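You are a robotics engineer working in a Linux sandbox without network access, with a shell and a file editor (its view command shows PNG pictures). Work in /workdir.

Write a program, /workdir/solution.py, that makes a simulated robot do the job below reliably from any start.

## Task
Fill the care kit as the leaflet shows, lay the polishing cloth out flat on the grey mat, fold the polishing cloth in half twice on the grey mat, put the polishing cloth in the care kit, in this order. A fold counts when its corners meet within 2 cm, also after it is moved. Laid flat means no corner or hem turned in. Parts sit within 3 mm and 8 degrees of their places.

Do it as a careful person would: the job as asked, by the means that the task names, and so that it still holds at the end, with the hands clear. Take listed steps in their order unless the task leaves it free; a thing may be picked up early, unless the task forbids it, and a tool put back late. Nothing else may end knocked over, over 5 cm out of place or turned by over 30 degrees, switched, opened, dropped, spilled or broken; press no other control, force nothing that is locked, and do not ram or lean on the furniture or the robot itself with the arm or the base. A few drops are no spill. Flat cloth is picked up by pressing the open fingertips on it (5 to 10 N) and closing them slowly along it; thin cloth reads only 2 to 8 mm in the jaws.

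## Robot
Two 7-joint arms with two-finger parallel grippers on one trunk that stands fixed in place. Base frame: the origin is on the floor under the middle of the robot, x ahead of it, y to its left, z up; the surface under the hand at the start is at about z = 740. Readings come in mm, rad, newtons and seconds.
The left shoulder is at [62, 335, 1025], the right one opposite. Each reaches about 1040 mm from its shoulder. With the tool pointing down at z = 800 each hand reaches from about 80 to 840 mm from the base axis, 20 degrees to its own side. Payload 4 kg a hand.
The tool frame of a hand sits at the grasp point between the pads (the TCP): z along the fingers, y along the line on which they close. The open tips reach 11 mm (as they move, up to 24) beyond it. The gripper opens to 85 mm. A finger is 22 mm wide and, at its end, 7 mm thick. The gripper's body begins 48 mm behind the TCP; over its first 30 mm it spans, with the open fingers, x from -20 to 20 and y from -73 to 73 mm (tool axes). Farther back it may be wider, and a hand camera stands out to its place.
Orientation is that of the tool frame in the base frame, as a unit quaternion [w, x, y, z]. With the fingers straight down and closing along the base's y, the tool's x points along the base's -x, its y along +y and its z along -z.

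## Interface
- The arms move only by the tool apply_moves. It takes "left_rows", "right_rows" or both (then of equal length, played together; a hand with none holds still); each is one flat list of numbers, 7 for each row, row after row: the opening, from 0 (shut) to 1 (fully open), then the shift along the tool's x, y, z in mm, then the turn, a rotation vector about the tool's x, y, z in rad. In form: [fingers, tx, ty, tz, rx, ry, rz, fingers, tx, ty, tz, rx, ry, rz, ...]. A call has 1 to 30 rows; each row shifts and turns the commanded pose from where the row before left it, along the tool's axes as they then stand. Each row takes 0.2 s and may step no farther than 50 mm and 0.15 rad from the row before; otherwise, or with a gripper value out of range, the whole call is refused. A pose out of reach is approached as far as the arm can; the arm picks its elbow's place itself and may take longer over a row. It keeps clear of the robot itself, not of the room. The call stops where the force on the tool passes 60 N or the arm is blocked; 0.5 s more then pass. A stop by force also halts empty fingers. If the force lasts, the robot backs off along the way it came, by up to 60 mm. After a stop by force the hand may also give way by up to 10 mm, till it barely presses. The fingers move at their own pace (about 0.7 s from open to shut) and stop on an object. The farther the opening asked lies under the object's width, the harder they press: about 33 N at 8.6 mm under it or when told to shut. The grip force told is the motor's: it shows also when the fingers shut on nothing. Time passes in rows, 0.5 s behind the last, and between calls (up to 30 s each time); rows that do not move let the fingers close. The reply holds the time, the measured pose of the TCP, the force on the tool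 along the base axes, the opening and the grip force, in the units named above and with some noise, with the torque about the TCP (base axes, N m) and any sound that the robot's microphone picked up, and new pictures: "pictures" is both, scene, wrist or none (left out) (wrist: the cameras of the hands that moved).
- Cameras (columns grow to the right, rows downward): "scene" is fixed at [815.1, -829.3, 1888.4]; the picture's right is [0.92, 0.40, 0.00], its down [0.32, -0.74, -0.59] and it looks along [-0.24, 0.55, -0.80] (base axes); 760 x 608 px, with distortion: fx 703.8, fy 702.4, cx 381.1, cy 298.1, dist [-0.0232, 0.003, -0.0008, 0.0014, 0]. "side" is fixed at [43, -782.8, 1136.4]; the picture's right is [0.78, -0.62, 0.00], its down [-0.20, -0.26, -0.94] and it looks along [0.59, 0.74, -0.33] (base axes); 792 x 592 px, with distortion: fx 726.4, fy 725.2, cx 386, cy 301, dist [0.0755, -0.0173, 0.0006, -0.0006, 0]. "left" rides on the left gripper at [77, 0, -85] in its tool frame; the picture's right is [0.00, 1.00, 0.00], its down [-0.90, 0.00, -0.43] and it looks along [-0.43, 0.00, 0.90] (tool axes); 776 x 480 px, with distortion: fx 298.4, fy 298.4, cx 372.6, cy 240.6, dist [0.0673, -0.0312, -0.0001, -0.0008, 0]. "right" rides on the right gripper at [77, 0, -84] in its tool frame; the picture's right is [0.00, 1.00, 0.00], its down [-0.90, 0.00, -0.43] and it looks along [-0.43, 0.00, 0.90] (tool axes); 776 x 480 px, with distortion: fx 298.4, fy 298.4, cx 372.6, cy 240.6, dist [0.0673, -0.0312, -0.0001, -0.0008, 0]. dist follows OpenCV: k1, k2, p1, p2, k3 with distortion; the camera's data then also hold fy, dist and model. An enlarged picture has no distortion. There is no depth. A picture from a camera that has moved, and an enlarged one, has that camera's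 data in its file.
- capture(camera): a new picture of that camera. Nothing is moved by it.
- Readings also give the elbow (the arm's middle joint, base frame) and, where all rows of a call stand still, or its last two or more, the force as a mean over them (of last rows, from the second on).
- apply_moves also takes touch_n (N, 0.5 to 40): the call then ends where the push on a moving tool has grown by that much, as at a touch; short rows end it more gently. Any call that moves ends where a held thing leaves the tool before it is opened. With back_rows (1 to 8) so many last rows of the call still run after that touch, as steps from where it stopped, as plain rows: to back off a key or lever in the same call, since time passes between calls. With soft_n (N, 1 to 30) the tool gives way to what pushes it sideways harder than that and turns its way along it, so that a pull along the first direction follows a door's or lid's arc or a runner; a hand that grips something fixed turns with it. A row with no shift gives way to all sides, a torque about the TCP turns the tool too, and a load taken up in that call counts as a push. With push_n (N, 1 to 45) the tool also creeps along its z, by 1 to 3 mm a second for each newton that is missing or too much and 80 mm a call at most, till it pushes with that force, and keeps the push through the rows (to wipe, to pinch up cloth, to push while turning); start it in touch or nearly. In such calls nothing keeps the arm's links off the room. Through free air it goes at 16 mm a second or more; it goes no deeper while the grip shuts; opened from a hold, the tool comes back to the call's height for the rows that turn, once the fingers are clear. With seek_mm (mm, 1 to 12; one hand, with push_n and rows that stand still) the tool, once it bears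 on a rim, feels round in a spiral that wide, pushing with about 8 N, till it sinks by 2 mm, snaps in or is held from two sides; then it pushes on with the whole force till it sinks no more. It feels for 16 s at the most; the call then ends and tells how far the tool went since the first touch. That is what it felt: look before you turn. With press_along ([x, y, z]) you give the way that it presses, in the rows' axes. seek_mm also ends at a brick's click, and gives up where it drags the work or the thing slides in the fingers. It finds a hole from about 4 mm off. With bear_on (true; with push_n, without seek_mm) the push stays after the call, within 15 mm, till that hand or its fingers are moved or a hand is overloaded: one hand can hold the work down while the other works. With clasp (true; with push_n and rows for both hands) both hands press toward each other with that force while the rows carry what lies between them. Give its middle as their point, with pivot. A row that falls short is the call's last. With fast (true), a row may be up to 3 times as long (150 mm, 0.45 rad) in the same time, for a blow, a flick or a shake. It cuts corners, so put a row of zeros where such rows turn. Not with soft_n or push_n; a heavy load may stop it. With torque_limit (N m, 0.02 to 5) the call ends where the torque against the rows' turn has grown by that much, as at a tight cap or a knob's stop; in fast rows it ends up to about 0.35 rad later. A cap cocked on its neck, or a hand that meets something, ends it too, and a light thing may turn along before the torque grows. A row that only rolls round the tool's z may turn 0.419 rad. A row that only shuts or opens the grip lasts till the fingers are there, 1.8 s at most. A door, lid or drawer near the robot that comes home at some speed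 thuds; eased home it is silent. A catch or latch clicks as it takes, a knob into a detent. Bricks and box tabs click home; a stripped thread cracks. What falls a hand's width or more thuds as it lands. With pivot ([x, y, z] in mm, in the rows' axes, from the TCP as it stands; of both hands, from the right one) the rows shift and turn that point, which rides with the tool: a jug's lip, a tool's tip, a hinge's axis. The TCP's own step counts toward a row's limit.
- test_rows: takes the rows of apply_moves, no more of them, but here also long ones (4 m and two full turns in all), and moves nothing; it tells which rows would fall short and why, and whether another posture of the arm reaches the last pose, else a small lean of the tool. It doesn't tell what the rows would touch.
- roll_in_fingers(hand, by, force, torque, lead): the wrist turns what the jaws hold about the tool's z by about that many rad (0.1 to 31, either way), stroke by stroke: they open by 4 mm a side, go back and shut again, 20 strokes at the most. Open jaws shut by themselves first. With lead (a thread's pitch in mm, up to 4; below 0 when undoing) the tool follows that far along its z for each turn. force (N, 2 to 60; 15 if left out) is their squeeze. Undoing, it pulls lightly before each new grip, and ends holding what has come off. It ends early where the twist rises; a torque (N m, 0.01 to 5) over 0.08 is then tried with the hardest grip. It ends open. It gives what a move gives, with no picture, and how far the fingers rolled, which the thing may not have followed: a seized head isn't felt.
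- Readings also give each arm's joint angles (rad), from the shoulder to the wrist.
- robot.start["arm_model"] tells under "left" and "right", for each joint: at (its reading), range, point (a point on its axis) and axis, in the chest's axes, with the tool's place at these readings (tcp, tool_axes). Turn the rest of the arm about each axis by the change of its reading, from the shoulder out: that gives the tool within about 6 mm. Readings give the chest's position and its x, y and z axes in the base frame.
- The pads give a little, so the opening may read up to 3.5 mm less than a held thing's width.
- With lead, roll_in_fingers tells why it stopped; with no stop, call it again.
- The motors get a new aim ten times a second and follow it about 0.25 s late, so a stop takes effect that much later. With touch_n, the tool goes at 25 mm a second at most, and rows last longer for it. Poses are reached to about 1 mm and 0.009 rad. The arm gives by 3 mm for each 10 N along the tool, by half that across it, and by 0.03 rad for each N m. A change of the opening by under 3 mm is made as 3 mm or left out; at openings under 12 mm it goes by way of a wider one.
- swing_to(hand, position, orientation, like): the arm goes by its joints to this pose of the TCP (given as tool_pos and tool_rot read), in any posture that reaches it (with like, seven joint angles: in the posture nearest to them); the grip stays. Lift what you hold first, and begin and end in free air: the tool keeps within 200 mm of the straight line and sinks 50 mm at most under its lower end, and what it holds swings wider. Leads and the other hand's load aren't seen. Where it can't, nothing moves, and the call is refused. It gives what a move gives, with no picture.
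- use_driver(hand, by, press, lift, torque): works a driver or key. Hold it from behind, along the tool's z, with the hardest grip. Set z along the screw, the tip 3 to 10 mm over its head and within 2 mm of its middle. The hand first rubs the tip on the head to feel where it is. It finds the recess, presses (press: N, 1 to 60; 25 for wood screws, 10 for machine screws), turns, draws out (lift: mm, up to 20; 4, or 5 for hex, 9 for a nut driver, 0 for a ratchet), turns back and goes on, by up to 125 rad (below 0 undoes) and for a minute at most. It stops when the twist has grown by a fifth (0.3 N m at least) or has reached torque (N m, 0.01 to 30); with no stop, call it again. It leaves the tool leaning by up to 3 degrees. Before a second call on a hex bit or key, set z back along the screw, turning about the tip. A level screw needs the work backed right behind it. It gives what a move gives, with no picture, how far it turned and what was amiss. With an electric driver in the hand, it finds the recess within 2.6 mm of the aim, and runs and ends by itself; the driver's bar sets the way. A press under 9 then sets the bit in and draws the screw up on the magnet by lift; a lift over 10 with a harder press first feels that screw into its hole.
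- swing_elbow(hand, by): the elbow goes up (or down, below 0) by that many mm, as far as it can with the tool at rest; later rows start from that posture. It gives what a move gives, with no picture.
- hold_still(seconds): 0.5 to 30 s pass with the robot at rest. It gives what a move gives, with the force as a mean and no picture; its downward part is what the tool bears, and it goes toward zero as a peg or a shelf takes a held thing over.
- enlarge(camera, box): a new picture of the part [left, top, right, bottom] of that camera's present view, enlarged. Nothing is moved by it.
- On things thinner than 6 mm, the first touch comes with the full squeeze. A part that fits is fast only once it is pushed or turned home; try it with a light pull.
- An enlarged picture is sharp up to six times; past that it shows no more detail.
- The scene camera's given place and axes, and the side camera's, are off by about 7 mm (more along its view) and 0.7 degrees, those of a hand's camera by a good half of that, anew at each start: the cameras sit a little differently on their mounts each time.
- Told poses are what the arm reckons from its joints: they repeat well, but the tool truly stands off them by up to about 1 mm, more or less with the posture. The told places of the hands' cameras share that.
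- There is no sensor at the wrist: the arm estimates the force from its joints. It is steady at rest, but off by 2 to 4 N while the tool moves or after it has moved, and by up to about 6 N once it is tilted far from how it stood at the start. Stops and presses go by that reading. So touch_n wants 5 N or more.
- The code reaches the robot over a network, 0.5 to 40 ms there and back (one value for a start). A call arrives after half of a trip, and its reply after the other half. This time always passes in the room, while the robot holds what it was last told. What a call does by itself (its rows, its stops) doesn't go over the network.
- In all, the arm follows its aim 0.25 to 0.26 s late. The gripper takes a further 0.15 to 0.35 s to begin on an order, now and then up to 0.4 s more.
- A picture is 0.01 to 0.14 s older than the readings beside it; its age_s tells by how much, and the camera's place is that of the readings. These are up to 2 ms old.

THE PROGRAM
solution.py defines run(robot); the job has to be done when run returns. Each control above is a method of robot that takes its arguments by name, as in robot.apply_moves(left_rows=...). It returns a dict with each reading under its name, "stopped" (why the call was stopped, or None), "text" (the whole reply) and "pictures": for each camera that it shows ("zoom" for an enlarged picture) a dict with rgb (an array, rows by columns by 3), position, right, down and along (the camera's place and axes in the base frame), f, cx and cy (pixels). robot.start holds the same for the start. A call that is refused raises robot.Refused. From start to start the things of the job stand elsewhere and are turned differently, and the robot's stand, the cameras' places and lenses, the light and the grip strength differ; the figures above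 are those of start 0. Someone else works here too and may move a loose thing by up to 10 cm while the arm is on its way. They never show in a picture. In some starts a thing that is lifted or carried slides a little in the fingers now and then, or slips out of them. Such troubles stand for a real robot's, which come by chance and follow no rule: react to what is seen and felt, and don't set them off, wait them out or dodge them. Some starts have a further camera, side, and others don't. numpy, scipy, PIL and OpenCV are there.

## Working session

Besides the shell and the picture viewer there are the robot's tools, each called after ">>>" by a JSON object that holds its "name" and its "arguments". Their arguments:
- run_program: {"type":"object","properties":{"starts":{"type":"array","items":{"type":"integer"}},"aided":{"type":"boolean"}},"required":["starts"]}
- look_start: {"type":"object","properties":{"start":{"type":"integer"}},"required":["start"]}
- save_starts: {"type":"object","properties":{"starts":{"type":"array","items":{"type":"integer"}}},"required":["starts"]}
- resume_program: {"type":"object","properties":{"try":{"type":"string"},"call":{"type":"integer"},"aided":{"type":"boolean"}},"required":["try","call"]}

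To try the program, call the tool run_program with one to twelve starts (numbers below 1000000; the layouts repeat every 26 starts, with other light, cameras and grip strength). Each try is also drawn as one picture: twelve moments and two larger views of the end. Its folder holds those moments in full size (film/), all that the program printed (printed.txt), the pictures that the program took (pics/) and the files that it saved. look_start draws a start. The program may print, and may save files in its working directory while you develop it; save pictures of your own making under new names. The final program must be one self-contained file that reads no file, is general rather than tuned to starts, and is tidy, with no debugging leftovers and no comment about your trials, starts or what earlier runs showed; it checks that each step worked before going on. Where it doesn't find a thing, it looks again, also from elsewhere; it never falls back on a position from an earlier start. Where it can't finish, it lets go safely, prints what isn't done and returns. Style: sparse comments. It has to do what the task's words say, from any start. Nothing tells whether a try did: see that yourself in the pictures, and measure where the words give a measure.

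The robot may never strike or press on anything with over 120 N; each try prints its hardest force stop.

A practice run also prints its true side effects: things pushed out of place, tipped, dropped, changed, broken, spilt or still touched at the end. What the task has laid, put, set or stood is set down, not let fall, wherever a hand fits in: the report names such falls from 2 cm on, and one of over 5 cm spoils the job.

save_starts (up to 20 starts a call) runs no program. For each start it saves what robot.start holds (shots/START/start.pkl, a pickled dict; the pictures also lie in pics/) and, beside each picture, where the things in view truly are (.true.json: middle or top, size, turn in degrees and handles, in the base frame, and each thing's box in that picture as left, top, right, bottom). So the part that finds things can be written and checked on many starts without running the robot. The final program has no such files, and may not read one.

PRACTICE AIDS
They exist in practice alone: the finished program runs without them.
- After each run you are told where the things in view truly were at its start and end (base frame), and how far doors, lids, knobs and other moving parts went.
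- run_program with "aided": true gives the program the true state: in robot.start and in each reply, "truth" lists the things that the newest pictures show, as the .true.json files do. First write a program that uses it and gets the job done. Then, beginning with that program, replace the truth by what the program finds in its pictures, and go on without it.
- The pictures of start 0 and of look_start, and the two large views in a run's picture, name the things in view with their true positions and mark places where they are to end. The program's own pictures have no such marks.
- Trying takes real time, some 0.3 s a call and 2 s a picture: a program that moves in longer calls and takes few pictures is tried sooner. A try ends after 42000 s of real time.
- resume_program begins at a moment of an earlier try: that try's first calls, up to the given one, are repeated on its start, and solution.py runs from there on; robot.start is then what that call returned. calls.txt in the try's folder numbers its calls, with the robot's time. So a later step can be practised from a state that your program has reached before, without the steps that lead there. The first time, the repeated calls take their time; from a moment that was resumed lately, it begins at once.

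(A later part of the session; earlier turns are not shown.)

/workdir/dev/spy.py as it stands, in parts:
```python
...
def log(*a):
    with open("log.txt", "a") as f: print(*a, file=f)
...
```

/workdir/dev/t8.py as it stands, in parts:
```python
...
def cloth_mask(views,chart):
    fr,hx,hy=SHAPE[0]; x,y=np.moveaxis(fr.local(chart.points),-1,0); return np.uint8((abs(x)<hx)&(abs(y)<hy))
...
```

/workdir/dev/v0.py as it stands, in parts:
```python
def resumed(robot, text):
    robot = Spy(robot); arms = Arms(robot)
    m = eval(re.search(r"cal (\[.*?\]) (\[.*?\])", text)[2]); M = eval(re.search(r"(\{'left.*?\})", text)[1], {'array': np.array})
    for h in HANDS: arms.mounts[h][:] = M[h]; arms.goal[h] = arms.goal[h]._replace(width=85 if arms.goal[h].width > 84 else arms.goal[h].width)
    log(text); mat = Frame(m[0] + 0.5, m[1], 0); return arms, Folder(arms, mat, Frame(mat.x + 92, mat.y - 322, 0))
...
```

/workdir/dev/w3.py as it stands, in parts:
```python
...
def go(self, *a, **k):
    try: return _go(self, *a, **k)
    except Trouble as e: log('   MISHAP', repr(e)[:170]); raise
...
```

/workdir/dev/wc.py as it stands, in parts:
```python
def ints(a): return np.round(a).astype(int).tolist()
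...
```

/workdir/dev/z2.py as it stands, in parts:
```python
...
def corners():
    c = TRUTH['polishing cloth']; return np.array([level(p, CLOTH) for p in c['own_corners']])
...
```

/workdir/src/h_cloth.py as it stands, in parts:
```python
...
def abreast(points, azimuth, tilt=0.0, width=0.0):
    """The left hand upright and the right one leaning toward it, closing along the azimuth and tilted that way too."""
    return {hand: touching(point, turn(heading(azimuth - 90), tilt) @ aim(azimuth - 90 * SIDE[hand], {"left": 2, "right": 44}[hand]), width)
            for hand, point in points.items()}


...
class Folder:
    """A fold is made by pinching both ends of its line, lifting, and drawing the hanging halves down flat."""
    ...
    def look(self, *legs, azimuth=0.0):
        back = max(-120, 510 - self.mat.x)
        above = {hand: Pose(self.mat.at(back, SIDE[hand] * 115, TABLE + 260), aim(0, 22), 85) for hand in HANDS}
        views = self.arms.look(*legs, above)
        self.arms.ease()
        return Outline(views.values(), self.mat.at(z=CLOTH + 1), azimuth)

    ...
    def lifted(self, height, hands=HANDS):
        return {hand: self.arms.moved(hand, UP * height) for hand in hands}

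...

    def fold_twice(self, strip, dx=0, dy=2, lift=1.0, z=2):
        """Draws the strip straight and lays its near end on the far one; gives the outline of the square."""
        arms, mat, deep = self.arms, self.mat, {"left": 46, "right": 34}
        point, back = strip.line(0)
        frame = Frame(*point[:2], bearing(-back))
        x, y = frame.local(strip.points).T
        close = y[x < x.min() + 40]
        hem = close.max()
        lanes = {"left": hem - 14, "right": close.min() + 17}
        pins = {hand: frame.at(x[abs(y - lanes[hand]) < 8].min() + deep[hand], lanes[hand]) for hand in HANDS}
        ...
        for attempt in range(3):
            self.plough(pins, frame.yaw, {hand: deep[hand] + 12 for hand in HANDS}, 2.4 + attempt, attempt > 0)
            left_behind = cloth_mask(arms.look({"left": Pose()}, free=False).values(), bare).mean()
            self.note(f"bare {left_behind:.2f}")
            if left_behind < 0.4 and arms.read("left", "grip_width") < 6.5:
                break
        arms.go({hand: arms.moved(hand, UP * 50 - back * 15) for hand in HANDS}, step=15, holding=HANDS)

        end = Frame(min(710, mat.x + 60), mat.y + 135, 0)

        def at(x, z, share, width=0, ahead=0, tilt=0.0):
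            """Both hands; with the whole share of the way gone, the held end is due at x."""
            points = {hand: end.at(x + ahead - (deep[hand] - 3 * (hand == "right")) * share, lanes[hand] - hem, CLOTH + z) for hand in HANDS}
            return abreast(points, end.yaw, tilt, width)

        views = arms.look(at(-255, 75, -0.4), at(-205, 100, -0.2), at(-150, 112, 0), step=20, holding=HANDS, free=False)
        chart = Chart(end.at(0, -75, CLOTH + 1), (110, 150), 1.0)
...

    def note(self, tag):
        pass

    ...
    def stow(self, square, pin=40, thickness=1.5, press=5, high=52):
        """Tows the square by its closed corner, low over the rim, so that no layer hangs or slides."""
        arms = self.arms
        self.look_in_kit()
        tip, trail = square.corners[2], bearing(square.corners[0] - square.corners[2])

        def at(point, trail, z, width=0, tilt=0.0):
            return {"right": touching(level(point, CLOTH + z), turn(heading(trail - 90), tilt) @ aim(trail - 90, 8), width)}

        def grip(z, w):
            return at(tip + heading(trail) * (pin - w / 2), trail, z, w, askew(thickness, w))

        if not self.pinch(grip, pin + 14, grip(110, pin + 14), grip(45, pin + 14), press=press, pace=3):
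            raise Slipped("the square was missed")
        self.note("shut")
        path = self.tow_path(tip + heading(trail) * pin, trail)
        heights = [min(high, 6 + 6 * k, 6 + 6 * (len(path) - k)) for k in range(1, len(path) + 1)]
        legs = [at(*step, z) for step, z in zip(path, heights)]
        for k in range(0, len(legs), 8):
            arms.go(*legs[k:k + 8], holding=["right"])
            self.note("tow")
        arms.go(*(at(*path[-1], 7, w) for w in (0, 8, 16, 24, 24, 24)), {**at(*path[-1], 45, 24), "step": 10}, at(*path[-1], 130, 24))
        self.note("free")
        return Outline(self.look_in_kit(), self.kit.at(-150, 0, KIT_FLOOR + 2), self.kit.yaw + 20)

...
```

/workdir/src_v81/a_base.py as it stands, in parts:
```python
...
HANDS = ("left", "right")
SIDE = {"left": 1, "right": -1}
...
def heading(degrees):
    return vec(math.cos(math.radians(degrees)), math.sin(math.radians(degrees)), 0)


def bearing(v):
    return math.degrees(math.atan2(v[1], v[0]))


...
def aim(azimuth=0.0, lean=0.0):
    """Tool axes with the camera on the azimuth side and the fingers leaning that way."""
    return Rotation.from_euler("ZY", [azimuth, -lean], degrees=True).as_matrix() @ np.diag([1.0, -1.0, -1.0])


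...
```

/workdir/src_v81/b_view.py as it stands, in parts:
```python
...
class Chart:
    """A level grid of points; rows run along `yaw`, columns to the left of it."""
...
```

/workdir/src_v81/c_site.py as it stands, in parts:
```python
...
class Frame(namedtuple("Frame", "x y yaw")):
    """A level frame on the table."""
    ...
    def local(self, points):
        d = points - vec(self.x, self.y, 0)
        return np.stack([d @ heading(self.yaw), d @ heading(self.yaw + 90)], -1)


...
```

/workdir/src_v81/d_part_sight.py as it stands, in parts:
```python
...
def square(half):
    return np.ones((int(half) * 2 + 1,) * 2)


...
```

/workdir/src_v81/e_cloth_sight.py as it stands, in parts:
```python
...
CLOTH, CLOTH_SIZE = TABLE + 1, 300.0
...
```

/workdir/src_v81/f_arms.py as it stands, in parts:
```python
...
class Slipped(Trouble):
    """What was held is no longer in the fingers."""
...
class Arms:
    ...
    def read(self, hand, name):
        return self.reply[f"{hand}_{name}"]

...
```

```bash
cd /workdir; cp -r src src_v87; python - <<'E'
p='src/h_cloth.py'; s=open(p).read()
a=s.index("        end = Frame(min(710, mat.x + 60), mat.y + 135, 0)"); b=s.index("    def note(self, tag):")
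s=s[:a]+'''        end = Frame(min(560, mat.x - 125), mat.y + 125, 0)

        def at(x, z, slope, tilt=0.0, width=0):
            """The left hand's far finger at x from the tail; the right hand, which holds less, is farther along the cloth's slope."""
            ahead, up = heading(slope)[:2]
            spare = {hand: deep["left"] - deep[hand] for hand in HANDS}
            return abreast({hand: end.at(x + spare[hand] * ahead - width / 2, lanes[hand] - hem, CLOTH + z + spare[hand] * up)
                            for hand in HANDS}, end.yaw, tilt, width)

        hung = at(-60, 275, 90)
        arms.go(at(-20, 215, 100), {**hung, "step": 15}, {**hung, "rows": 4}, step=30, holding=HANDS)
        self.note("hung")
        views = arms.look(at(60, 190, 80, 8), at(237, 75, 45, 20), at(196, 100, 65, 18), at(150, 112, 90, 10), step=22, holding=HANDS, free=False)
        chart = Chart(end.at(0, -75, CLOTH + 1), (110, 150), 1.0)
        points = chart.points[cloth_mask(views.values(), chart) > 0]
        if not len(points):
            raise Slipped("the strip's tail is not to be seen")
        tips = [points[np.argmin(points @ heading(-SIDE[hand] * 45))] for hand in HANDS]
        end = Frame(*tips[0][:2], bearing(tips[0] - tips[1]) - 90)
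        x, y = end.local(points).T
        end = Frame(*end.at(x[y > -30].min() + dx, y[x < 30].max() + dy)[:2], end.yaw)
        self.note(f"tail {np.round(end)}")
        arms.go(at(96, 60, 135), at(58, 26, 180), {**at(46, high, 180), "step": 8}, step=20, holding=HANDS)
        self.note("down")
        arms.go(*(at(46, high, 180, 0, w) for w in (0, 14, 28, 42, 56, 56, 56, 56)), {**at(46, 62, 180, 0, 56), "step": 20})
        self.note("open")
        if stamp:
            arms.go(*[{**at(stamp, 62, 180, 0, 14), "rows": 2}] * 2, at(stamp, 30, 180, 0, 14), {**at(stamp, 3, 180, 0, 14), "step": 6},
                    at(stamp, 3, 180, 0, 14), {**at(stamp, 30, 180, 0, 14), "step": 10})
            self.note("ironed")
        return self.look(self.lifted(60), azimuth=end.yaw)

'''+s[b:]
s=s.replace("def fold_twice(self, strip, dx=0, dy=2, lift=1.0, z=2):","def fold_twice(self, strip, dx=0, dy=2, high=16, stamp=32):")
s=s.replace('"""Draws the strip straight and lays its near end on the far one; gives the outline of the square."""','"""Lifts the strip by its near end, lays the tail down behind and brings the end back onto it; gives the outline of the square."""')
s=s.replace("tip, trail = square.corners[2], bearing(square.corners[0] - square.corners[2])","tip, trail = square.corners[3], bearing(square.corners[1] - square.corners[3])")
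s=s.replace("@ aim(trail - 90, 8), width)}","@ aim(trail - 90, 11), width)}")
open(p,'w').write(s)
E
cat > dev/e16.py <<'E'
_note3 = Folder.note
def note(self, tag):
    if tag in ('hung', 'down', 'open', 'ironed', 'shut', 'free'): self.arms.robot.enlarge(camera='right', box=[110, 0, 620, 440])
    _note3(self, tag)
Folder.note = note
def run(robot):
    arms, f = resumed(robot, CAL)
    sq = f.fold_twice(f.look(azimuth=-15)); o = f.stow(sq); log(ints(f.kit.local(o.corners)))
E
sed -n 40,60p dev/t8.py; OMP_NUM_THREADS=1 timeout 200 python dev/t8.py | grep -v "next\|lean" | cut -c1-200 | head -60; dev/mkr.sh 081_start527 dev/e16.py | grep -v "unused\|CELL\|HALF\|CORNER_"
```

```text
        Outline.breadth=lambda s,t,sg=sg: 70-np.sign(t.place[1]-s.centre[1])*sg
        SHAPE[0]=(Frame(mx,my,0),135,140); f.slants=[0,0]; f.smooth=lambda c:c; f.flatten(f.look())
        SHAPE[0]=(Frame(mx-60,my+30,f.slants[-1]),140,140); c=f.look(); t=f.best_edge(c,-f.slants[-1]); print('   next',sg,t and int(bearing(t['left'].place-t['right'].place)-90))
        if t: f.flatten(c)
    SHAPE[0]=(Frame(mx,my,0),148,148); cloth=f.look()
    az=-np.interp(mx,(565,615),(11,20)); e=vec(mx-np.interp(mx,(565,615),(30,43))-8,my-10,0)+heading(az+90)*70
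    SHAPE[0]=(Frame(*e[:2],az),150,74); f.note=lambda t: print('   ',t) if t[:4] in ('lean',) else 0; strip=f.fold_once(cloth); ok=f.reached(2,strip)
    SHAPE[0]=(Frame(min(710,mx+60)-55,my+60,0),74,74); sq=f.fold_twice(strip); ok2=f.reached(3,sq)
    p=f.tow_path(sq.corners[2]+heading(45)*40,45); print('   tow',len(p),[(*np.round(kit.local(q)).astype(int).tolist(),int(a)) for q,a in p[3::4]+p[-1:]])
    SHAPE[0]=(Frame(*kit.at(-160)[:2],20),74,74); r=f.stow(sq); print('  t',rb.r['t'],ok,ok2,f.reached(4,r))
565 -60
   tow 35 [(-133, 290, 59), (-135, 242, 69), (-136, 194, 75), (-138, 146, 80), (-139, 98, 83), (-138, 50, 86), (-137, 2, 88), (-156, -40, 79), (-176, -70, 73)]
  t 356.0 True True True
565 -10
   tow 35 [(-133, 290, 59), (-135, 242, 69), (-136, 194, 75), (-138, 146, 80), (-139, 98, 83), (-138, 50, 86), (-137, 2, 88), (-156, -40, 79), (-176, -70, 73)]
  t 356.0 True True True
565 40
   reach right 517 712 ['pinch', 'spread', 'flatten']
   tow 35 [(-133, 290, 59), (-135, 242, 69), (-136, 194, 75), (-138, 146, 80), (-139, 98, 83), (-138, 50, 86), (-137, 2, 88), (-156, -40, 79), (-176, -70, 73)]
  t 356.4 True True True
565 90
   tow 35 [(-133, 290, 59), (-135, 242, 69), (-136, 194, 75), (-138, 146, 80), (-139, 98, 83), (-138, 50, 86), (-137, 2, 88), (-156, -40, 79), (-176, -70, 73)]
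  t 356.6 True True True
615 -60
   tow 35 [(-133, 290, 59), (-135, 242, 69), (-136, 194, 75), (-138, 146, 80), (-139, 98, 83), (-138, 50, 86), (-137, 2, 88), (-156, -40, 79), (-176, -70, 73)]
  t 358.2 True True True
615 -10
   tow 35 [(-133, 290, 59), (-135, 242, 69), (-136, 194, 75), (-138, 146, 80), (-139, 98, 83), (-138, 50, 86), (-137, 2, 88), (-156, -40, 79), (-176, -70, 73)]
  t 358.2 True True True
615 40
   tow 35 [(-133, 290, 59), (-135, 242, 69), (-136, 194, 75), (-138, 146, 80), (-139, 98, 83), (-138, 50, 86), (-137, 2, 88), (-156, -40, 79), (-176, -70, 73)]
  t 358.6 True True True
615 90
   tow 35 [(-133, 290, 59), (-135, 242, 69), (-136, 194, 75), (-138, 146, 80), (-139, 98, 83), (-138, 50, 86), (-137, 2, 88), (-156, -40, 79), (-176, -70, 73)]
  t 358.4 True True True
665 -60
   tow 35 [(-145, 290, 60), (-144, 242, 71), (-142, 194, 78), (-141, 146, 83), (-140, 98, 86), (-138, 50, 88), (-137, 2, 89), (-156, -40, 80), (-176, -70, 73)]
  t 359.0 True True True
665 -10
   tow 35 [(-145, 290, 60), (-144, 242, 71), (-142, 194, 78), (-141, 146, 83), (-140, 98, 86), (-138, 50, 88), (-137, 2, 89), (-156, -40, 80), (-176, -70, 73)]
  t 359.0 True True True
665 40
   reach left 508 712 ['pinch', 'spread', 'flatten']
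   tow 35 [(-145, 290, 60), (-144, 242, 71), (-142, 194, 78), (-141, 146, 83), (-140, 98, 86), (-138, 50, 88), (-137, 2, 89), (-156, -40, 80), (-176, -70, 73)]
   reach right 448 716 ['pinch', 'stow', '<module>']
  t 359.2 True True True
665 90
   tow 35 [(-145, 290, 60), (-144, 242, 71), (-142, 194, 78), (-141, 146, 83), (-140, 98, 86), (-138, 50, 88), (-137, 2, 89), (-156, -40, 80), (-176, -70, 73)]
   reach right 453 740 ['pinch', 'stow', '<module>']
   reach right 723 726 ['pinch', 'stow', '<module>']
  t 359.6 True True True
715 -60
   tow 36 [(-186, 291, 63), (-174, 244, 77), (-163, 197, 86), (-152, 151, 92), (-141, 104, 96), (-139, 56, 94), (-137, 8, 93), (-150, -35, 86), (-179, -74, 75), (-179, -74, 75)]
  t 359.0 True True True
715 -10
   tow 36 [(-186, 291, 63), (-174, 244, 77), (-163, 197, 86), (-152, 151, 92), (-141, 104, 96), (-139, 56, 94), (-137, 8, 93), (-150, -35, 86), (-179, -74, 75), (-179, -74, 75)]
  t 358.8 True True True
715 40
   tow 36 [(-186, 291, 63), (-174, 244, 77), (-163, 197, 86), (-152, 151, 92), (-141, 104, 96), (-139, 56, 94), (-137, 8, 93), (-150, -35, 86), (-179, -74, 75), (-179, -74, 75)]
   reach right 489 716 ['pinch', 'stow', '<module>']
  t 359.0 True True True
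715 90
   reach right 702 713 ['fold_once', '<module>']
   reach right 560 712 ['fold_once', '<module>']
   tow 36 [(-186, 291, 63), (-174, 244, 77), (-163, 197, 86), (-152, 151, 92), (-141, 104, 96), (-139, 56, 94), (-137, 8, 93), (-150, -35, 86), (-179, -74, 75), (-179, -74, 75)]
   reach right 493 740 ['pinch', 'stow', '<module>']
   reach right 723 726 ['pinch', 'stow', '<module>']
  t 357.4 True True True
```

```bash
cd /workdir && ls && cat src/h_cloth.py
```

```text
dev
pics
runs
shots
solution.py
src
src_v23
src_v25
src_v44
src_v49
src_v51
src_v62
src_v64
src_v71
src_v79
src_v81
src_v87
start0
view
# ---------------------------------------------------------------- handling the cloth

def abreast(points, azimuth, tilt=0.0, width=0.0):
    """The left hand upright and the right one leaning toward it, closing along the azimuth and tilted that way too."""
    return {hand: touching(point, turn(heading(azimuth - 90), tilt) @ aim(azimuth - 90 * SIDE[hand], {"left": 2, "right": 44}[hand]), width)
            for hand, point in points.items()}


def askew(thickness, width):
    """The tilt at which one fingertip stands higher than the other by the thickness."""
    return math.degrees(math.asin(thickness / (max(width, 14) + 6)))


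def either_side(centre, azimuth, half):
    return {hand: centre + heading(azimuth + 90) * SIDE[hand] * half for hand in HANDS}


class Folder:
    """A fold is made by pinching both ends of its line, lifting, and drawing the hanging halves down flat."""

    CORNER_PINCH, CORNER_TAIL = 38, 18

    def __init__(self, arms, mat, kit):
        self.arms, self.mat, self.kit = arms, mat, kit
        self.chance = np.random.default_rng(0)
        self.stage, self.slants = 0, []

    def look(self, *legs, azimuth=0.0):
        back = max(-120, 510 - self.mat.x)
        above = {hand: Pose(self.mat.at(back, SIDE[hand] * 115, TABLE + 260), aim(0, 22), 85) for hand in HANDS}
        views = self.arms.look(*legs, above)
        self.arms.ease()
        return Outline(views.values(), self.mat.at(z=CLOTH + 1), azimuth)

    def on_mat(self, cloth):
        return abs(self.mat.local(cloth.points)).max() < MAT_HALF + 10

    def in_kit(self, cloth):
        x, y = self.kit.local(cloth.points).T
        return -260 < x.min() and x.max() < -INSERT_HALF[0] and abs(y).max() < INSERT_HALF[1]

    def aside(self, hand):
        return {hand: Pose(self.mat.at(-110, SIDE[hand] * 430, TABLE + 260), aim(0, 20), 85)}

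    def lifted(self, height, hands=HANDS):
        return {hand: self.arms.moved(hand, UP * height) for hand in hands}

    def pinch(self, grip, width, *approach, press=3.2, pace=6):
        """Presses the open tips on the cloth and shuts them slowly; grip(height, opening) gives the poses."""
        arms, hands = self.arms, list(grip(0, 0))
        closing = np.linspace(width, 13, int((width - 13) / pace) + 1)[1:]
        arms.go(*approach, grip(14, width))
        arms.go(*(grip(z, width) for z in (5, 0, -press, -press)), *(grip(-press, w) for w in closing), *[grip(min(-2, 2 - press), 0)] * 2)
        return all(arms.holds(hand) for hand in hands)

    def plough(self, pins, azimuth, widths, thickness, again, give=4):
        """Each hand's far finger pins the cloth while its near one slides along the mat and pushes the edge up against it."""
        most = max(widths.values())

        def grip(z, w):
            poses = {}
            for hand, pin in pins.items():
                own = min(w, widths[hand])
                ahead = give * min(1, (widths[hand] - own) / 12) - own / 2
                poses.update(abreast({hand: pin + heading(azimuth) * ahead + UP * z}, azimuth, askew(thickness, own), own))
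            return poses

        beside = {hand: pose._replace(place=pose.place + heading(azimuth + 90) * SIDE[hand] * 30) for hand, pose in grip(110, most).items()}
        approach = [grip(2, w) for w in np.linspace(0, most, 8)] if again else [beside, grip(45, most)]
        if not self.pinch(grip, most, *approach, press=4, pace=4):
            raise Slipped("an edge was missed")

    def unpinch(self, grip, width):
        """Opens the tips on the cloth, which smooths the pleat out again."""
        openings = [0, 0, *np.linspace(0, width, int(width / 10) + 1)[1:], width, width]
        self.arms.go(*(grip(-1.4, w) for w in openings), *(grip(z, width) for z in (4, 13, 31)))

    # Laying flat

    def corner_grip(self, hand, tip, way, inset=0.0, splay=0.0):
        """Pinch point, closing direction and tool axes next to a tip, or None where the hand can't work."""
        point = tip + way * (self.CORNER_TAIL + self.CORNER_PINCH / 2) - np.cross(UP, way) * SIDE[hand] * inset
        x, y = self.mat.local(point)
        azimuth = wrap(bearing(way) + (90 - splay) * SIDE[hand])
        lean = least_lean(hand, point + UP * 60, azimuth, 20 if x > 110 else 10)
        axes = aim(azimuth, lean)
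        if abs(azimuth) > 80 or lean > 50 or not (-215 < x < 180 and -165 < y < 340 and in_reach(hand, touching(point, axes))):
            return None
        return point, way, axes

    def edge_grips(self, cloth, tips):
        """Grips at both ends of the rim between two tips, turned so that the wrists stay apart."""
        for splay in range(0, 35, 5):
            grips = {hand: self.corner_grip(hand, tip.place, cloth.along(tip.index, -50 * SIDE[hand]), 11, splay) for hand, tip in tips.items()}
            if all(grips.values()) and norm(np.subtract(*(point - axes[:, 2] * WRIST for point, _, axes in grips.values()))) > 145:
                return grips
        return None

    def tail_grip(self, hand, cloth):
        tip = cloth.points[cloth.extreme(90 * SIDE[hand])]
        way = cloth.points[np.linalg.norm(cloth.points - tip, axis=1) < 70].mean(0) - tip
        grip = self.corner_grip(hand, tip, unit(unit(way) - vec(0, SIDE[hand] * 0.3, 0)))
        if grip is None:
            raise Blocked("the cloth's tail is out of reach")
        return grip

    def best_edge(self, cloth, facing):
        """The two tips in reach that are most likely neighbouring corners, if possible facing that way."""
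        best, tips = (4.5, None), cloth.tips()
        for right in tips:
            for left in tips:
                rim, way = len(cloth.between(right.index, left.index)), left.place - right.place
                passed = sum(tip.angle < 110 for tip in tips if 0 < (tip.index - right.index) % len(cloth.points) < rim - 1)
                doubt = (abs(rim - 290) / 25 + max(0, rim - norm(way) - 45) / 15 + abs(wrap(bearing(way) - 90 - facing)) / 40 + passed
                         + sum(max(0, abs(tip.angle - 90) - 8) for tip in (left, right)) / 20)
                if doubt < best[0] and rim < 345 and norm(way) > 190 and self.edge_grips(cloth, {"left": left, "right": right}):
                    best = doubt, {"left": left, "right": right}
        return best[1]

    def spread(self, grips, end, drag, span=CLOTH_SIZE, length=290, ahead=1):
        """Lifts the cloth by two corners, pulls them apart and draws it down, ahead or backward, to the end."""
        arms, width = self.arms, self.CORNER_PINCH
        if not grips:
            raise Blocked("a corner is out of reach")
        half, taut = norm(grips["left"][0] - grips["right"][0]) / 2, span / 2 - self.CORNER_TAIL - width
        drift = np.clip((half - taut + 3) / width, 0, 0.5)

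        def grip(z, w):
            return {hand: touching(point + way * drift * (width - w) + UP * z, axes, w) for hand, (point, way, axes) in grips.items()}

        def apart(back, z, half, w=0):
            centre = end.at(-back * ahead, 0, TABLE + z)
            points, least = either_side(centre, end.yaw, half), int(np.interp(self.mat.local(centre)[0], (-130, 100), (10, 20)))
            lean = max(least_lean(hand, level(point, TABLE + max(z, 30)) + vec(10, 0, 0), end.yaw, least) for hand, point in points.items())
            return {hand: touching(point, aim(end.yaw, lean), w) for hand, point in points.items()}

        if not self.pinch(grip, width, grip(100, width)):
            raise Slipped("a corner was missed")
        half, back, top = min(half, taut - 6), length + drag + 30, length + 30
        arms.go(self.lifted(40), apart(back - 130, top - 90, half - 4), apart(back, top, half), {**apart(back, top, half), "rows": 3}, holding=HANDS)
        self.note("hung")
        slack = arms.tension()
        while half < taut + 20 and arms.tension() - slack < 3:
            half += 2.5
            arms.go(apart(back, top, half), {**apart(back, top, half), "rows": 2}, holding=HANDS)
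        self.note(f"half {half - taut} {arms.tension() - slack:.1f}")
        half -= 1.5
        arms.go(apart(length - 70 + drag, length - 70, half), apart(60 + drag / 3, 60, half), apart(-6, 20, half),
                {**apart(2, 5, half - 7), "step": 6}, step=35, holding=HANDS)
        self.unpinch(lambda z, w: apart(2 - w / 10, z, half - 7 + w / 2, w), width + 16)

    def stroke(self, strokes):
        """Draws the shut fingertips over the cloth; strokes: hand -> (start, shift, depth)."""
        axes = {hand: aim(0, max(least_lean(hand, point + UP * 30, 0, 12) for point in (start, start + shift)))
                for hand, (start, shift, _) in strokes.items()}
        rows = 3 + int(max(norm(shift) for _, shift, _ in strokes.values()) / 10)

        def at(share, z=0):
            return {hand: touching(start + shift * share + UP * (z or -depth), axes[hand], 0) for hand, (start, shift, depth) in strokes.items()}

        self.arms.go(at(0, 70), at(0, 25), {**at(0), "step": 9}, at(0), {**at(1), "rows": rows}, at(1), {**at(1, 25), "step": 10})

    def tug(self, cloth, ahead):
        """Pulls the far (1) or near (-1) corners outward, each by what its two sides lack."""
        left, right = cloth.ends(ahead)
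        across, lack = unit(left - right), max(0, CLOTH_SIZE + 1 - norm(left - right))
        out = np.cross(across, UP) * ahead
        self.stroke({hand: (corner - out * 9 - across * SIDE[hand] * 11,
                            across * SIDE[hand] * lack / 2 + out * np.clip(CLOTH_SIZE - 2 - length, 2, 24), 1.8)
                     for hand, corner, length in zip(HANDS, (left, right), cloth.lengths[[0, 2]])})

    def brush(self, cloth, corner):
        """One hand pins the cloth while the other brushes a corner outward."""
        tip, out = cloth.corners[corner], heading(cloth.azimuth + 45 + 90 * corner)
        reach = min(35, (160 - self.mat.local(tip)[0]) / out[0]) if out[0] > 0 else 35
        self.stroke({HANDS[corner > 1]: (tip - out * 62, out * (62 + reach), -0.3), HANDS[corner < 2]: (tip - out * 280, np.zeros(3), 2.2)})

    def trail(self, hand, first, last):
        """Lets the cloth hang from one hand and draws it out across the mat, from one y to another."""
        arms, other, sense = self.arms, HANDS[hand == "left"], np.sign(last - first)

        def at(y, z, w=0):
            point = self.mat.at(-70, y + sense * w / 2, CLOTH + z)
            azimuth = bearing(point - SHOULDER[hand]) * min(1, max(z, 0) / 250)
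            return {hand: touching(point, aim(azimuth, least_lean(hand, level(point, CLOTH + max(z, 40)), azimuth, 10 + int(z / 16))), w)}

        high = max(arms.goal[hand].place[2], TABLE + 200)
        arms.go({other: Pose(level(arms.goal[other].place, high))}, self.aside(other))
        arms.go({hand: Pose(level(arms.goal[hand].place, high))}, at(first + 60 * sense, 380), at(first, 445), {**at(first, 445), "rows": 3},
                *(at(first + (last - first) * s, 445 - 425 * s) for s in (0.35, 0.7, 1)), {**at(last - 7 * sense, 5), "step": 6}, step=35, holding=[hand])
        self.unpinch(lambda z, w: at(last - 7 * sense, z, w), self.CORNER_PINCH + 8)

    def pick(self, hand, point, axes):
        def grip(z, w):
            return {hand: touching(point + UP * z, axes, w)}

        self.arms.go(self.aside(HANDS[hand == "left"]))
        if not self.pinch(grip, self.CORNER_PINCH, grip(120, self.CORNER_PINCH)):
            raise Slipped("the cloth was missed")

    def shake_out(self, cloth):
        """A trailed cloth ends in a corner, and trailed from that in the opposite one; hung between those two, it shows a third."""
        x, y = self.kit.local(cloth.centre)
        if y < 115:
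            self.pick("right", self.kit.at(np.clip(x, -215, -90), np.clip(y, -55, 55), KIT_FLOOR + 3), aim(self.kit.yaw, 10))
            self.trail("right", -300, 130)
            cloth = self.look()
        if np.ptp(cloth.points[:, 1]) < 345 or len(self.slants) > 1:
            x, y = self.mat.local(cloth.inside).T
            spots = cloth.inside[(abs(x + 20) < 150) & (y > -140)]
            if not len(spots):
                raise Trouble("the cloth is out of reach")
            point = max(self.chance.choice(spots, 8), key=lambda spot: norm(spot - cloth.centre))
            self.pick("left", point + UP, aim(0, least_lean("left", point + UP * 120, 0, 10)))
            self.trail("left", 330, -120)
            point, _, axes = self.tail_grip("left", self.look())
            self.pick("left", point, axes)
            self.trail("left", -170, 280)
            cloth = self.look()
        self.slants = [0, 0]
        diagonal = CLOTH_SIZE * 2 ** 0.5
        self.spread({hand: self.tail_grip(hand, cloth) for hand in HANDS}, Frame(*self.mat.at(-130, 55)[:2], self.mat.yaw), 10, diagonal, diagonal / 2, -1)

    def put_down(self):
        """After a mishap: lays down whatever still hangs in a hand."""
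        arms = self.arms
        held = [hand for hand in HANDS if arms.goal[hand].width < 1 and arms.holds(hand)]
        arms.go({hand: Pose(width=20) for hand in HANDS if hand not in held[:1]}, {hand: Pose() for hand in HANDS})
        if held:
            self.slants = [0]
            self.trail(held[0], *{"left": (-170, 280), "right": (-300, 130)}[held[0]])
        arms.go(self.lifted(60))

    def smooth(self, cloth):
        """Works ripples and turned corners out of a cloth that lies open."""
        brushed, tugs = [], 0
        while cloth.is_open() and self.on_mat(cloth):
            blunt = [k for k in range(4) if not cloth.is_sharp(k) and brushed.count(k) < 1 + (tugs > 0)]
            short = [k for k in range(4) if cloth.lengths[[k - 1, k]].min() < 282 and k not in brushed]
            if blunt or short and tugs > 2:
                brushed.append((blunt + short)[0])
                self.brush(cloth, brushed[-1])
            elif tugs < 4 and (cloth.lengths < (287, 292, 287, 290)).any():
                far = cloth.lengths[3] < 290 or cloth.lengths[1] >= 292 and self.mat.local(cloth.corners)[:, 0].min() < -172
                self.tug(cloth, 1 if far else -1)
                tugs += 1
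            else:
                break
            cloth = self.look()
        return cloth

    def flatten(self, cloth):
        """One round. The cloth is spread by an edge: square to the mat or, to bring the next edge within reach, aslant."""
        slants = self.slants
        tips = self.best_edge(cloth, -sum(slants[-1:]))
        if not tips or len(slants) > 6:
            self.shake_out(cloth)
            return self.look()
        if norm(tips["left"].place - tips["right"].place) < 270:
            self.stroke({hand: (tip.place + tip.inward * 13, -tip.inward * 26, 1.8) for hand, tip in tips.items()})
            cloth = self.look()
            tips = {hand: min(cloth.tips(), key=lambda new: norm(new.place - tip.place + tip.inward * 26)) for hand, tip in tips.items()}
        breadth = {hand: cloth.breadth(tip) for hand, tip in tips.items()}
        doubled = min(HANDS, key=breadth.get)
        aslant = slants[-1:] == [0] and (breadth[doubled] < 80 or slants[-2:] == [0, 0])
        slant = {"left": 40, "right": np.interp(self.mat.y, (20, 90), (-40, -30))}[doubled] if aslant else 0
        self.note(f"slant {slant} {breadth}")
        end = self.mat.at(-60, 30) + heading(slant) * 135 if slant else self.mat.at(118, 0)
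        self.spread(self.edge_grips(cloth, tips), Frame(*end[:2], self.mat.yaw + slant), 26 if slant else 70)
        slants.append(slant)
        return self.smooth(self.look())

    # Folding

    def fold_once(self, cloth, width=42):
        """Hangs the cloth from its middle line and draws it down toward the kit; gives the outline of the strip."""
        arms, mat = self.arms, self.mat
        near, far = cloth.middle(1), cloth.middle(3)
        way = unit(far - near)
        points = {"left": near + way * 13, "right": far - way * 13}
        half, drag = min(137.5, norm(points["left"] - points["right"]) / 2 + 3), np.interp(mat.x, (565, 615), (79, 70))
        end = mat.at(np.interp(mat.x, (565, 615), (-30, -43)), -10, CLOTH)
        tilts = {"left": (0, 30), "right": (np.interp(mat.y, (-60, 90), (25, 40)), 42)}

        def axes(hand, azimuth):
            return aim(azimuth, lean - 5 * (hand == "left"))

        def grip(z, w):
            return {hand: touching(points[hand] + UP * z, axes(hand, bearing(way)), w) for hand in HANDS}

        def hang(back, z, share=1.0, opening=0):
            return {hand: touching(point, turn(heading(drag - 90), np.interp(share, (0, 1), tilts[hand])) @ axes(hand, drag - 90))._replace(width=opening)
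                    for hand, point in either_side(end + heading(drag) * back + UP * z, drag, half).items()}

        for lean in range(10, 46, 2):
            if all(in_reach("right", leg["right"]) for leg in (grip(100, width), hang(182, 150, 0))):
                break
        beside = {hand: pose._replace(place=pose.place + vec(0, SIDE[hand] * 100, 0)) for hand, pose in grip(140, width).items()}
        if not self.pinch(grip, width, beside, grip(60, width)):
            raise Slipped("an edge was missed")
        self.note(f"lean {lean}")
        arms.go(self.lifted(110), hang(182, 150, 0), step=35, holding=HANDS)
        arms.go(hang(182, 138, 0), hang(160, 116, 0.1), hang(128, 106, 0.2), hang(68, 57, 0.55), hang(15, 10), {**hang(0, 4), "step": 10},
                step=20, holding=HANDS)
        arms.go({**hang(0, 8, 1, 14), "rows": 3}, {**hang(-34, 24, 1, 14), "step": 12}, hang(-20, 120, 1, 14))
        return self.look({hand: arms.moved(hand, vec(0, SIDE[hand] * 80, 40)) for hand in HANDS}, azimuth=drag - 90)

    def fold_twice(self, strip, dx=0, dy=2, high=16, stamp=32):
        """Lifts the strip by its near end, lays the tail down behind and brings the end back onto it; gives the outline of the square."""
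        arms, mat, deep = self.arms, self.mat, {"left": 46, "right": 34}
        point, back = strip.line(0)
        frame = Frame(*point[:2], bearing(-back))
        x, y = frame.local(strip.points).T
        close = y[x < x.min() + 40]
        hem = close.max()
        lanes = {"left": hem - 14, "right": close.min() + 17}
        pins = {hand: frame.at(x[abs(y - lanes[hand]) < 8].min() + deep[hand], lanes[hand]) for hand in HANDS}
        bare = Chart(frame.at(x[y > hem - 40].min() + 15, hem - 20), (8, 12), 1.0, frame.yaw)
        for attempt in range(3):
            self.plough(pins, frame.yaw, {hand: deep[hand] + 12 for hand in HANDS}, 2.4 + attempt, attempt > 0)
            left_behind = cloth_mask(arms.look({"left": Pose()}, free=False).values(), bare).mean()
            self.note(f"bare {left_behind:.2f}")
            if left_behind < 0.4 and arms.read("left", "grip_width") < 6.5:
                break
        arms.go({hand: arms.moved(hand, UP * 50 - back * 15) for hand in HANDS}, step=15, holding=HANDS)

        end = Frame(min(560, mat.x - 125), mat.y + 125, 0)

        def at(x, z, slope, tilt=0.0, width=0):
            """The left hand's far finger at x from the tail; the right hand, which holds less, is farther along the cloth's slope."""
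            ahead, up = heading(slope)[:2]
            spare = {hand: deep["left"] - deep[hand] for hand in HANDS}
            return abreast({hand: end.at(x + spare[hand] * ahead - width / 2, lanes[hand] - hem, CLOTH + z + spare[hand] * up)
                            for hand in HANDS}, end.yaw, tilt, width)

        hung = at(-60, 275, 90)
        arms.go(at(-20, 215, 100), {**hung, "step": 15}, {**hung, "rows": 4}, step=30, holding=HANDS)
        self.note("hung")
        views = arms.look(at(60, 190, 80, 8), at(237, 75, 45, 20), at(196, 100, 65, 18), at(150, 112, 90, 10), step=22, holding=HANDS, free=False)
        chart = Chart(end.at(0, -75, CLOTH + 1), (110, 150), 1.0)
        points = chart.points[cloth_mask(views.values(), chart) > 0]
        if not len(points):
            raise Slipped("the strip's tail is not to be seen")
        tips = [points[np.argmin(points @ heading(-SIDE[hand] * 45))] for hand in HANDS]
        end = Frame(*tips[0][:2], bearing(tips[0] - tips[1]) - 90)
        x, y = end.local(points).T
        end = Frame(*end.at(x[y > -30].min() + dx, y[x < 30].max() + dy)[:2], end.yaw)
        self.note(f"tail {np.round(end)}")
        arms.go(at(96, 60, 135), at(58, 26, 180), {**at(46, high, 180), "step": 8}, step=20, holding=HANDS)
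        self.note("down")
        arms.go(*(at(46, high, 180, 0, w) for w in (0, 14, 28, 42, 56, 56, 56, 56)), {**at(46, 62, 180, 0, 56), "step": 20})
        self.note("open")
        if stamp:
            arms.go(*[{**at(stamp, 62, 180, 0, 14), "rows": 2}] * 2, at(stamp, 30, 180, 0, 14), {**at(stamp, 3, 180, 0, 14), "step": 6},
                    at(stamp, 3, 180, 0, 14), {**at(stamp, 30, 180, 0, 14), "step": 10})
            self.note("ironed")
        return self.look(self.lifted(60), azimuth=end.yaw)

    def note(self, tag):
        pass

    def look_in_kit(self):
        arms = self.arms
        views = [arms.look({**self.aside("left"), "right": Pose(self.kit.at(-190, y, TABLE + 220), aim(self.kit.yaw, 25), 85)})["right"] for y in (70, -70)]
        self.kit = track_kit(views, self.kit, []) or self.kit
        return views

    def tow_path(self, point, trail):
        """Points that lead over the kit's rim, each with the azimuth at which the square then trails."""
        path = []
        for x, y in ((-140, 110), (-136, -12), (-183, -70)):
            while self.kit.local(point)[1] > y + 4 and len(path) < 80:
                slant = np.clip(wrap(bearing(point - self.kit.at(x, y - 10)) - trail), -55, 55)
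                point, trail = point - heading(trail + slant) * 12, trail + 6 * math.sin(math.radians(slant))
                path.append((point, trail))
        return path

    def stow(self, square, pin=40, thickness=1.5, press=5, high=52):
        """Tows the square by its closed corner, low over the rim, so that no layer hangs or slides."""
        arms = self.arms
        self.look_in_kit()
        tip, trail = square.corners[3], bearing(square.corners[1] - square.corners[3])

        def at(point, trail, z, width=0, tilt=0.0):
            return {"right": touching(level(point, CLOTH + z), turn(heading(trail - 90), tilt) @ aim(trail - 90, 11), width)}

        def grip(z, w):
            return at(tip + heading(trail) * (pin - w / 2), trail, z, w, askew(thickness, w))

        if not self.pinch(grip, pin + 14, grip(110, pin + 14), grip(45, pin + 14), press=press, pace=3):
            raise Slipped("the square was missed")
        self.note("shut")
        path = self.tow_path(tip + heading(trail) * pin, trail)
        heights = [min(high, 6 + 6 * k, 6 + 6 * (len(path) - k)) for k in range(1, len(path) + 1)]
        legs = [at(*step, z) for step, z in zip(path, heights)]
        for k in range(0, len(legs), 8):
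            arms.go(*legs[k:k + 8], holding=["right"])
            self.note("tow")
        arms.go(*(at(*path[-1], 7, w) for w in (0, 8, 16, 24, 24, 24)), {**at(*path[-1], 45, 24), "step": 10}, at(*path[-1], 130, 24))
        self.note("free")
        return Outline(self.look_in_kit(), self.kit.at(-150, 0, KIT_FLOOR + 2), self.kit.yaw + 20)

    def reached(self, stage, cloth):
        """The cloth is as it should be after that many steps."""
        shape = (None, cloth.is_flat, cloth.is_strip, cloth.is_square, cloth.is_square)[stage]
        return stage == 0 or shape() and (self.in_kit if stage == 4 else self.on_mat)(cloth)

    def put_away(self):
        """Takes the steps in turn; one that fails is tried again or, if it has spoilt the shape, all are."""
        steps, cloth, mishap = (self.flatten, self.fold_once, self.fold_twice, self.stow), self.look(), False
        while self.stage < len(steps):
            self.arms.check_time()
            try:
                if mishap:
                    self.put_down()
                    cloth, mishap = self.look(azimuth=cloth.azimuth * (self.stage > 0)), False
                else:
                    cloth = steps[self.stage](cloth)
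            except (Slipped, Blocked):
                mishap = True
                continue
            if self.reached(self.stage + 1, cloth):
                self.stage, self.slants = self.stage + 1, []
            elif not self.reached(self.stage, cloth):
                self.stage = 0
```

```bash
cd /workdir && cat src/i_run.py && cat dev/e16.py && cat dev/final.sh && cat dev/mk.sh dev/mkr.sh && wc -l src/*
```

```text
# ---------------------------------------------------------------- the job

def survey(arms):
    """Finds the mat and the kit and calibrates the hand cameras on them; gives both and the views taken."""
    for x, y, z in ((520, 230, 330), (580, 150, 380), (480, 320, 300), (600, 280, 400)):
        high = {hand: Pose(vec(x, SIDE[hand] * y, TABLE + z), aim(0, 28), 85) for hand in HANDS}
        for hand in HANDS:
            if not arms.swing(hand, high[hand]):
                arms.go({hand: Pose(level(arms.goal[hand].place, TABLE + 320))}, *arms.facing(hand, 0))
        views = arms.look(high)
        mat, kit = find_mat(list(views.values())), find_kit(views["right"], vec(700, -300, 0), (250, 250))
        if mat is None or kit is None:
            continue
        views = list(views.items())
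        for azimuth, y, z in ((-60, 40, 230), (60, -20, 150)):
            views += arms.look({"right": Pose(kit.at(-110, y, TABLE + 150), aim(azimuth, 25)),
                                "left": Pose(mat.at(-110, 200 + azimuth, TABLE + z), aim(-azimuth, 25))}).items()
        mat, kit, error = calibrate(views, arms.mounts, mat, kit)
        if error < 0.8:
            return mat, kit, [view for _, view in views]
    raise Trouble("the mat and the kit are not to be seen")


def run(robot):
    arms, packer, folder = Arms(robot), None, None
    try:
        mat, kit, views = survey(arms)
        packer = Packer(arms, mat, kit, views)
        packer.fill()
        folder = Folder(arms, mat, packer.kit)
        folder.put_away()
        packer.kit = folder.kit
        packer.check_sockets(PARTS)
        packer.fill()
    except (Trouble, robot.Refused) as trouble:
        print("Stopped:", trouble)
        with contextlib.suppress(Trouble, robot.Refused):
            arms.release()
    with contextlib.suppress(Trouble, robot.Refused):
        arms.go(*arms.risen(*HANDS, height=200))
    missing = [f"seat the {part.name}" for part in PARTS if not packer or part not in packer.seated]
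    missing += ("lay the cloth flat", "fold it once", "fold it again", "put it in the kit")[folder.stage if folder else 0:]
    print("Not done: " + "; ".join(missing) if missing else "The kit is filled, and the cloth lies folded in it.")
_note3 = Folder.note
def note(self, tag):
    if tag in ('hung', 'down', 'open', 'ironed', 'shut', 'free'): self.arms.robot.enlarge(camera='right', box=[110, 0, 620, 440])
    _note3(self, tag)
Folder.note = note
def run(robot):
    arms, f = resumed(robot, CAL)
    sq = f.fold_twice(f.look(azimuth=-15)); o = f.stow(sq); log(ints(f.kit.local(o.corners)))
#!/bin/bash
cd /workdir; cat src/[a-i]_*.py | python -c "
import sys,re
s = sys.stdin.read()
s = re.sub(r'\n\n    def note\(self, tag\):\n        pass', '', s)
s = re.sub(r'\n *(self\.note\(|is_seated\.last).*', '', s)
print(s.rstrip())" > solution.py; python dev/undef.py solution.py x | grep -v "CELL\|HALF\|CORNER_"; grep -n "note(" solution.py; wc -l solution.py
#!/bin/bash
cd /workdir; cat src/[a-i]_*.py dev/spy.py dev/wc.py dev/w0.py "$@" > solution.py; python dev/undef.py solution.py
#!/bin/bash
# dev/mkr.sh source_run experiment.py : builds a resume experiment
cd /workdir; n=$(ls runs | tail -1 | cut -c1-3); cat src/[a-i]_*.py dev/spy.py dev/wc.py dev/w0.py dev/v0.py "$2" > solution.py
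echo "FIRST = $((10#$n + 1))" >> solution.py; echo "CAL = \"$(grep -h '^cal' runs/$1/log.txt | head -1)\"" >> solution.py; python dev/undef.py solution.py
   68 src/a_base.py
   88 src/b_view.py
  150 src/c_site.py
  191 src/d_part_sight.py
  103 src/e_cloth_sight.py
  196 src/f_arms.py
  315 src/g_parts.py
  425 src/h_cloth.py
   43 src/i_run.py
 1579 total
```

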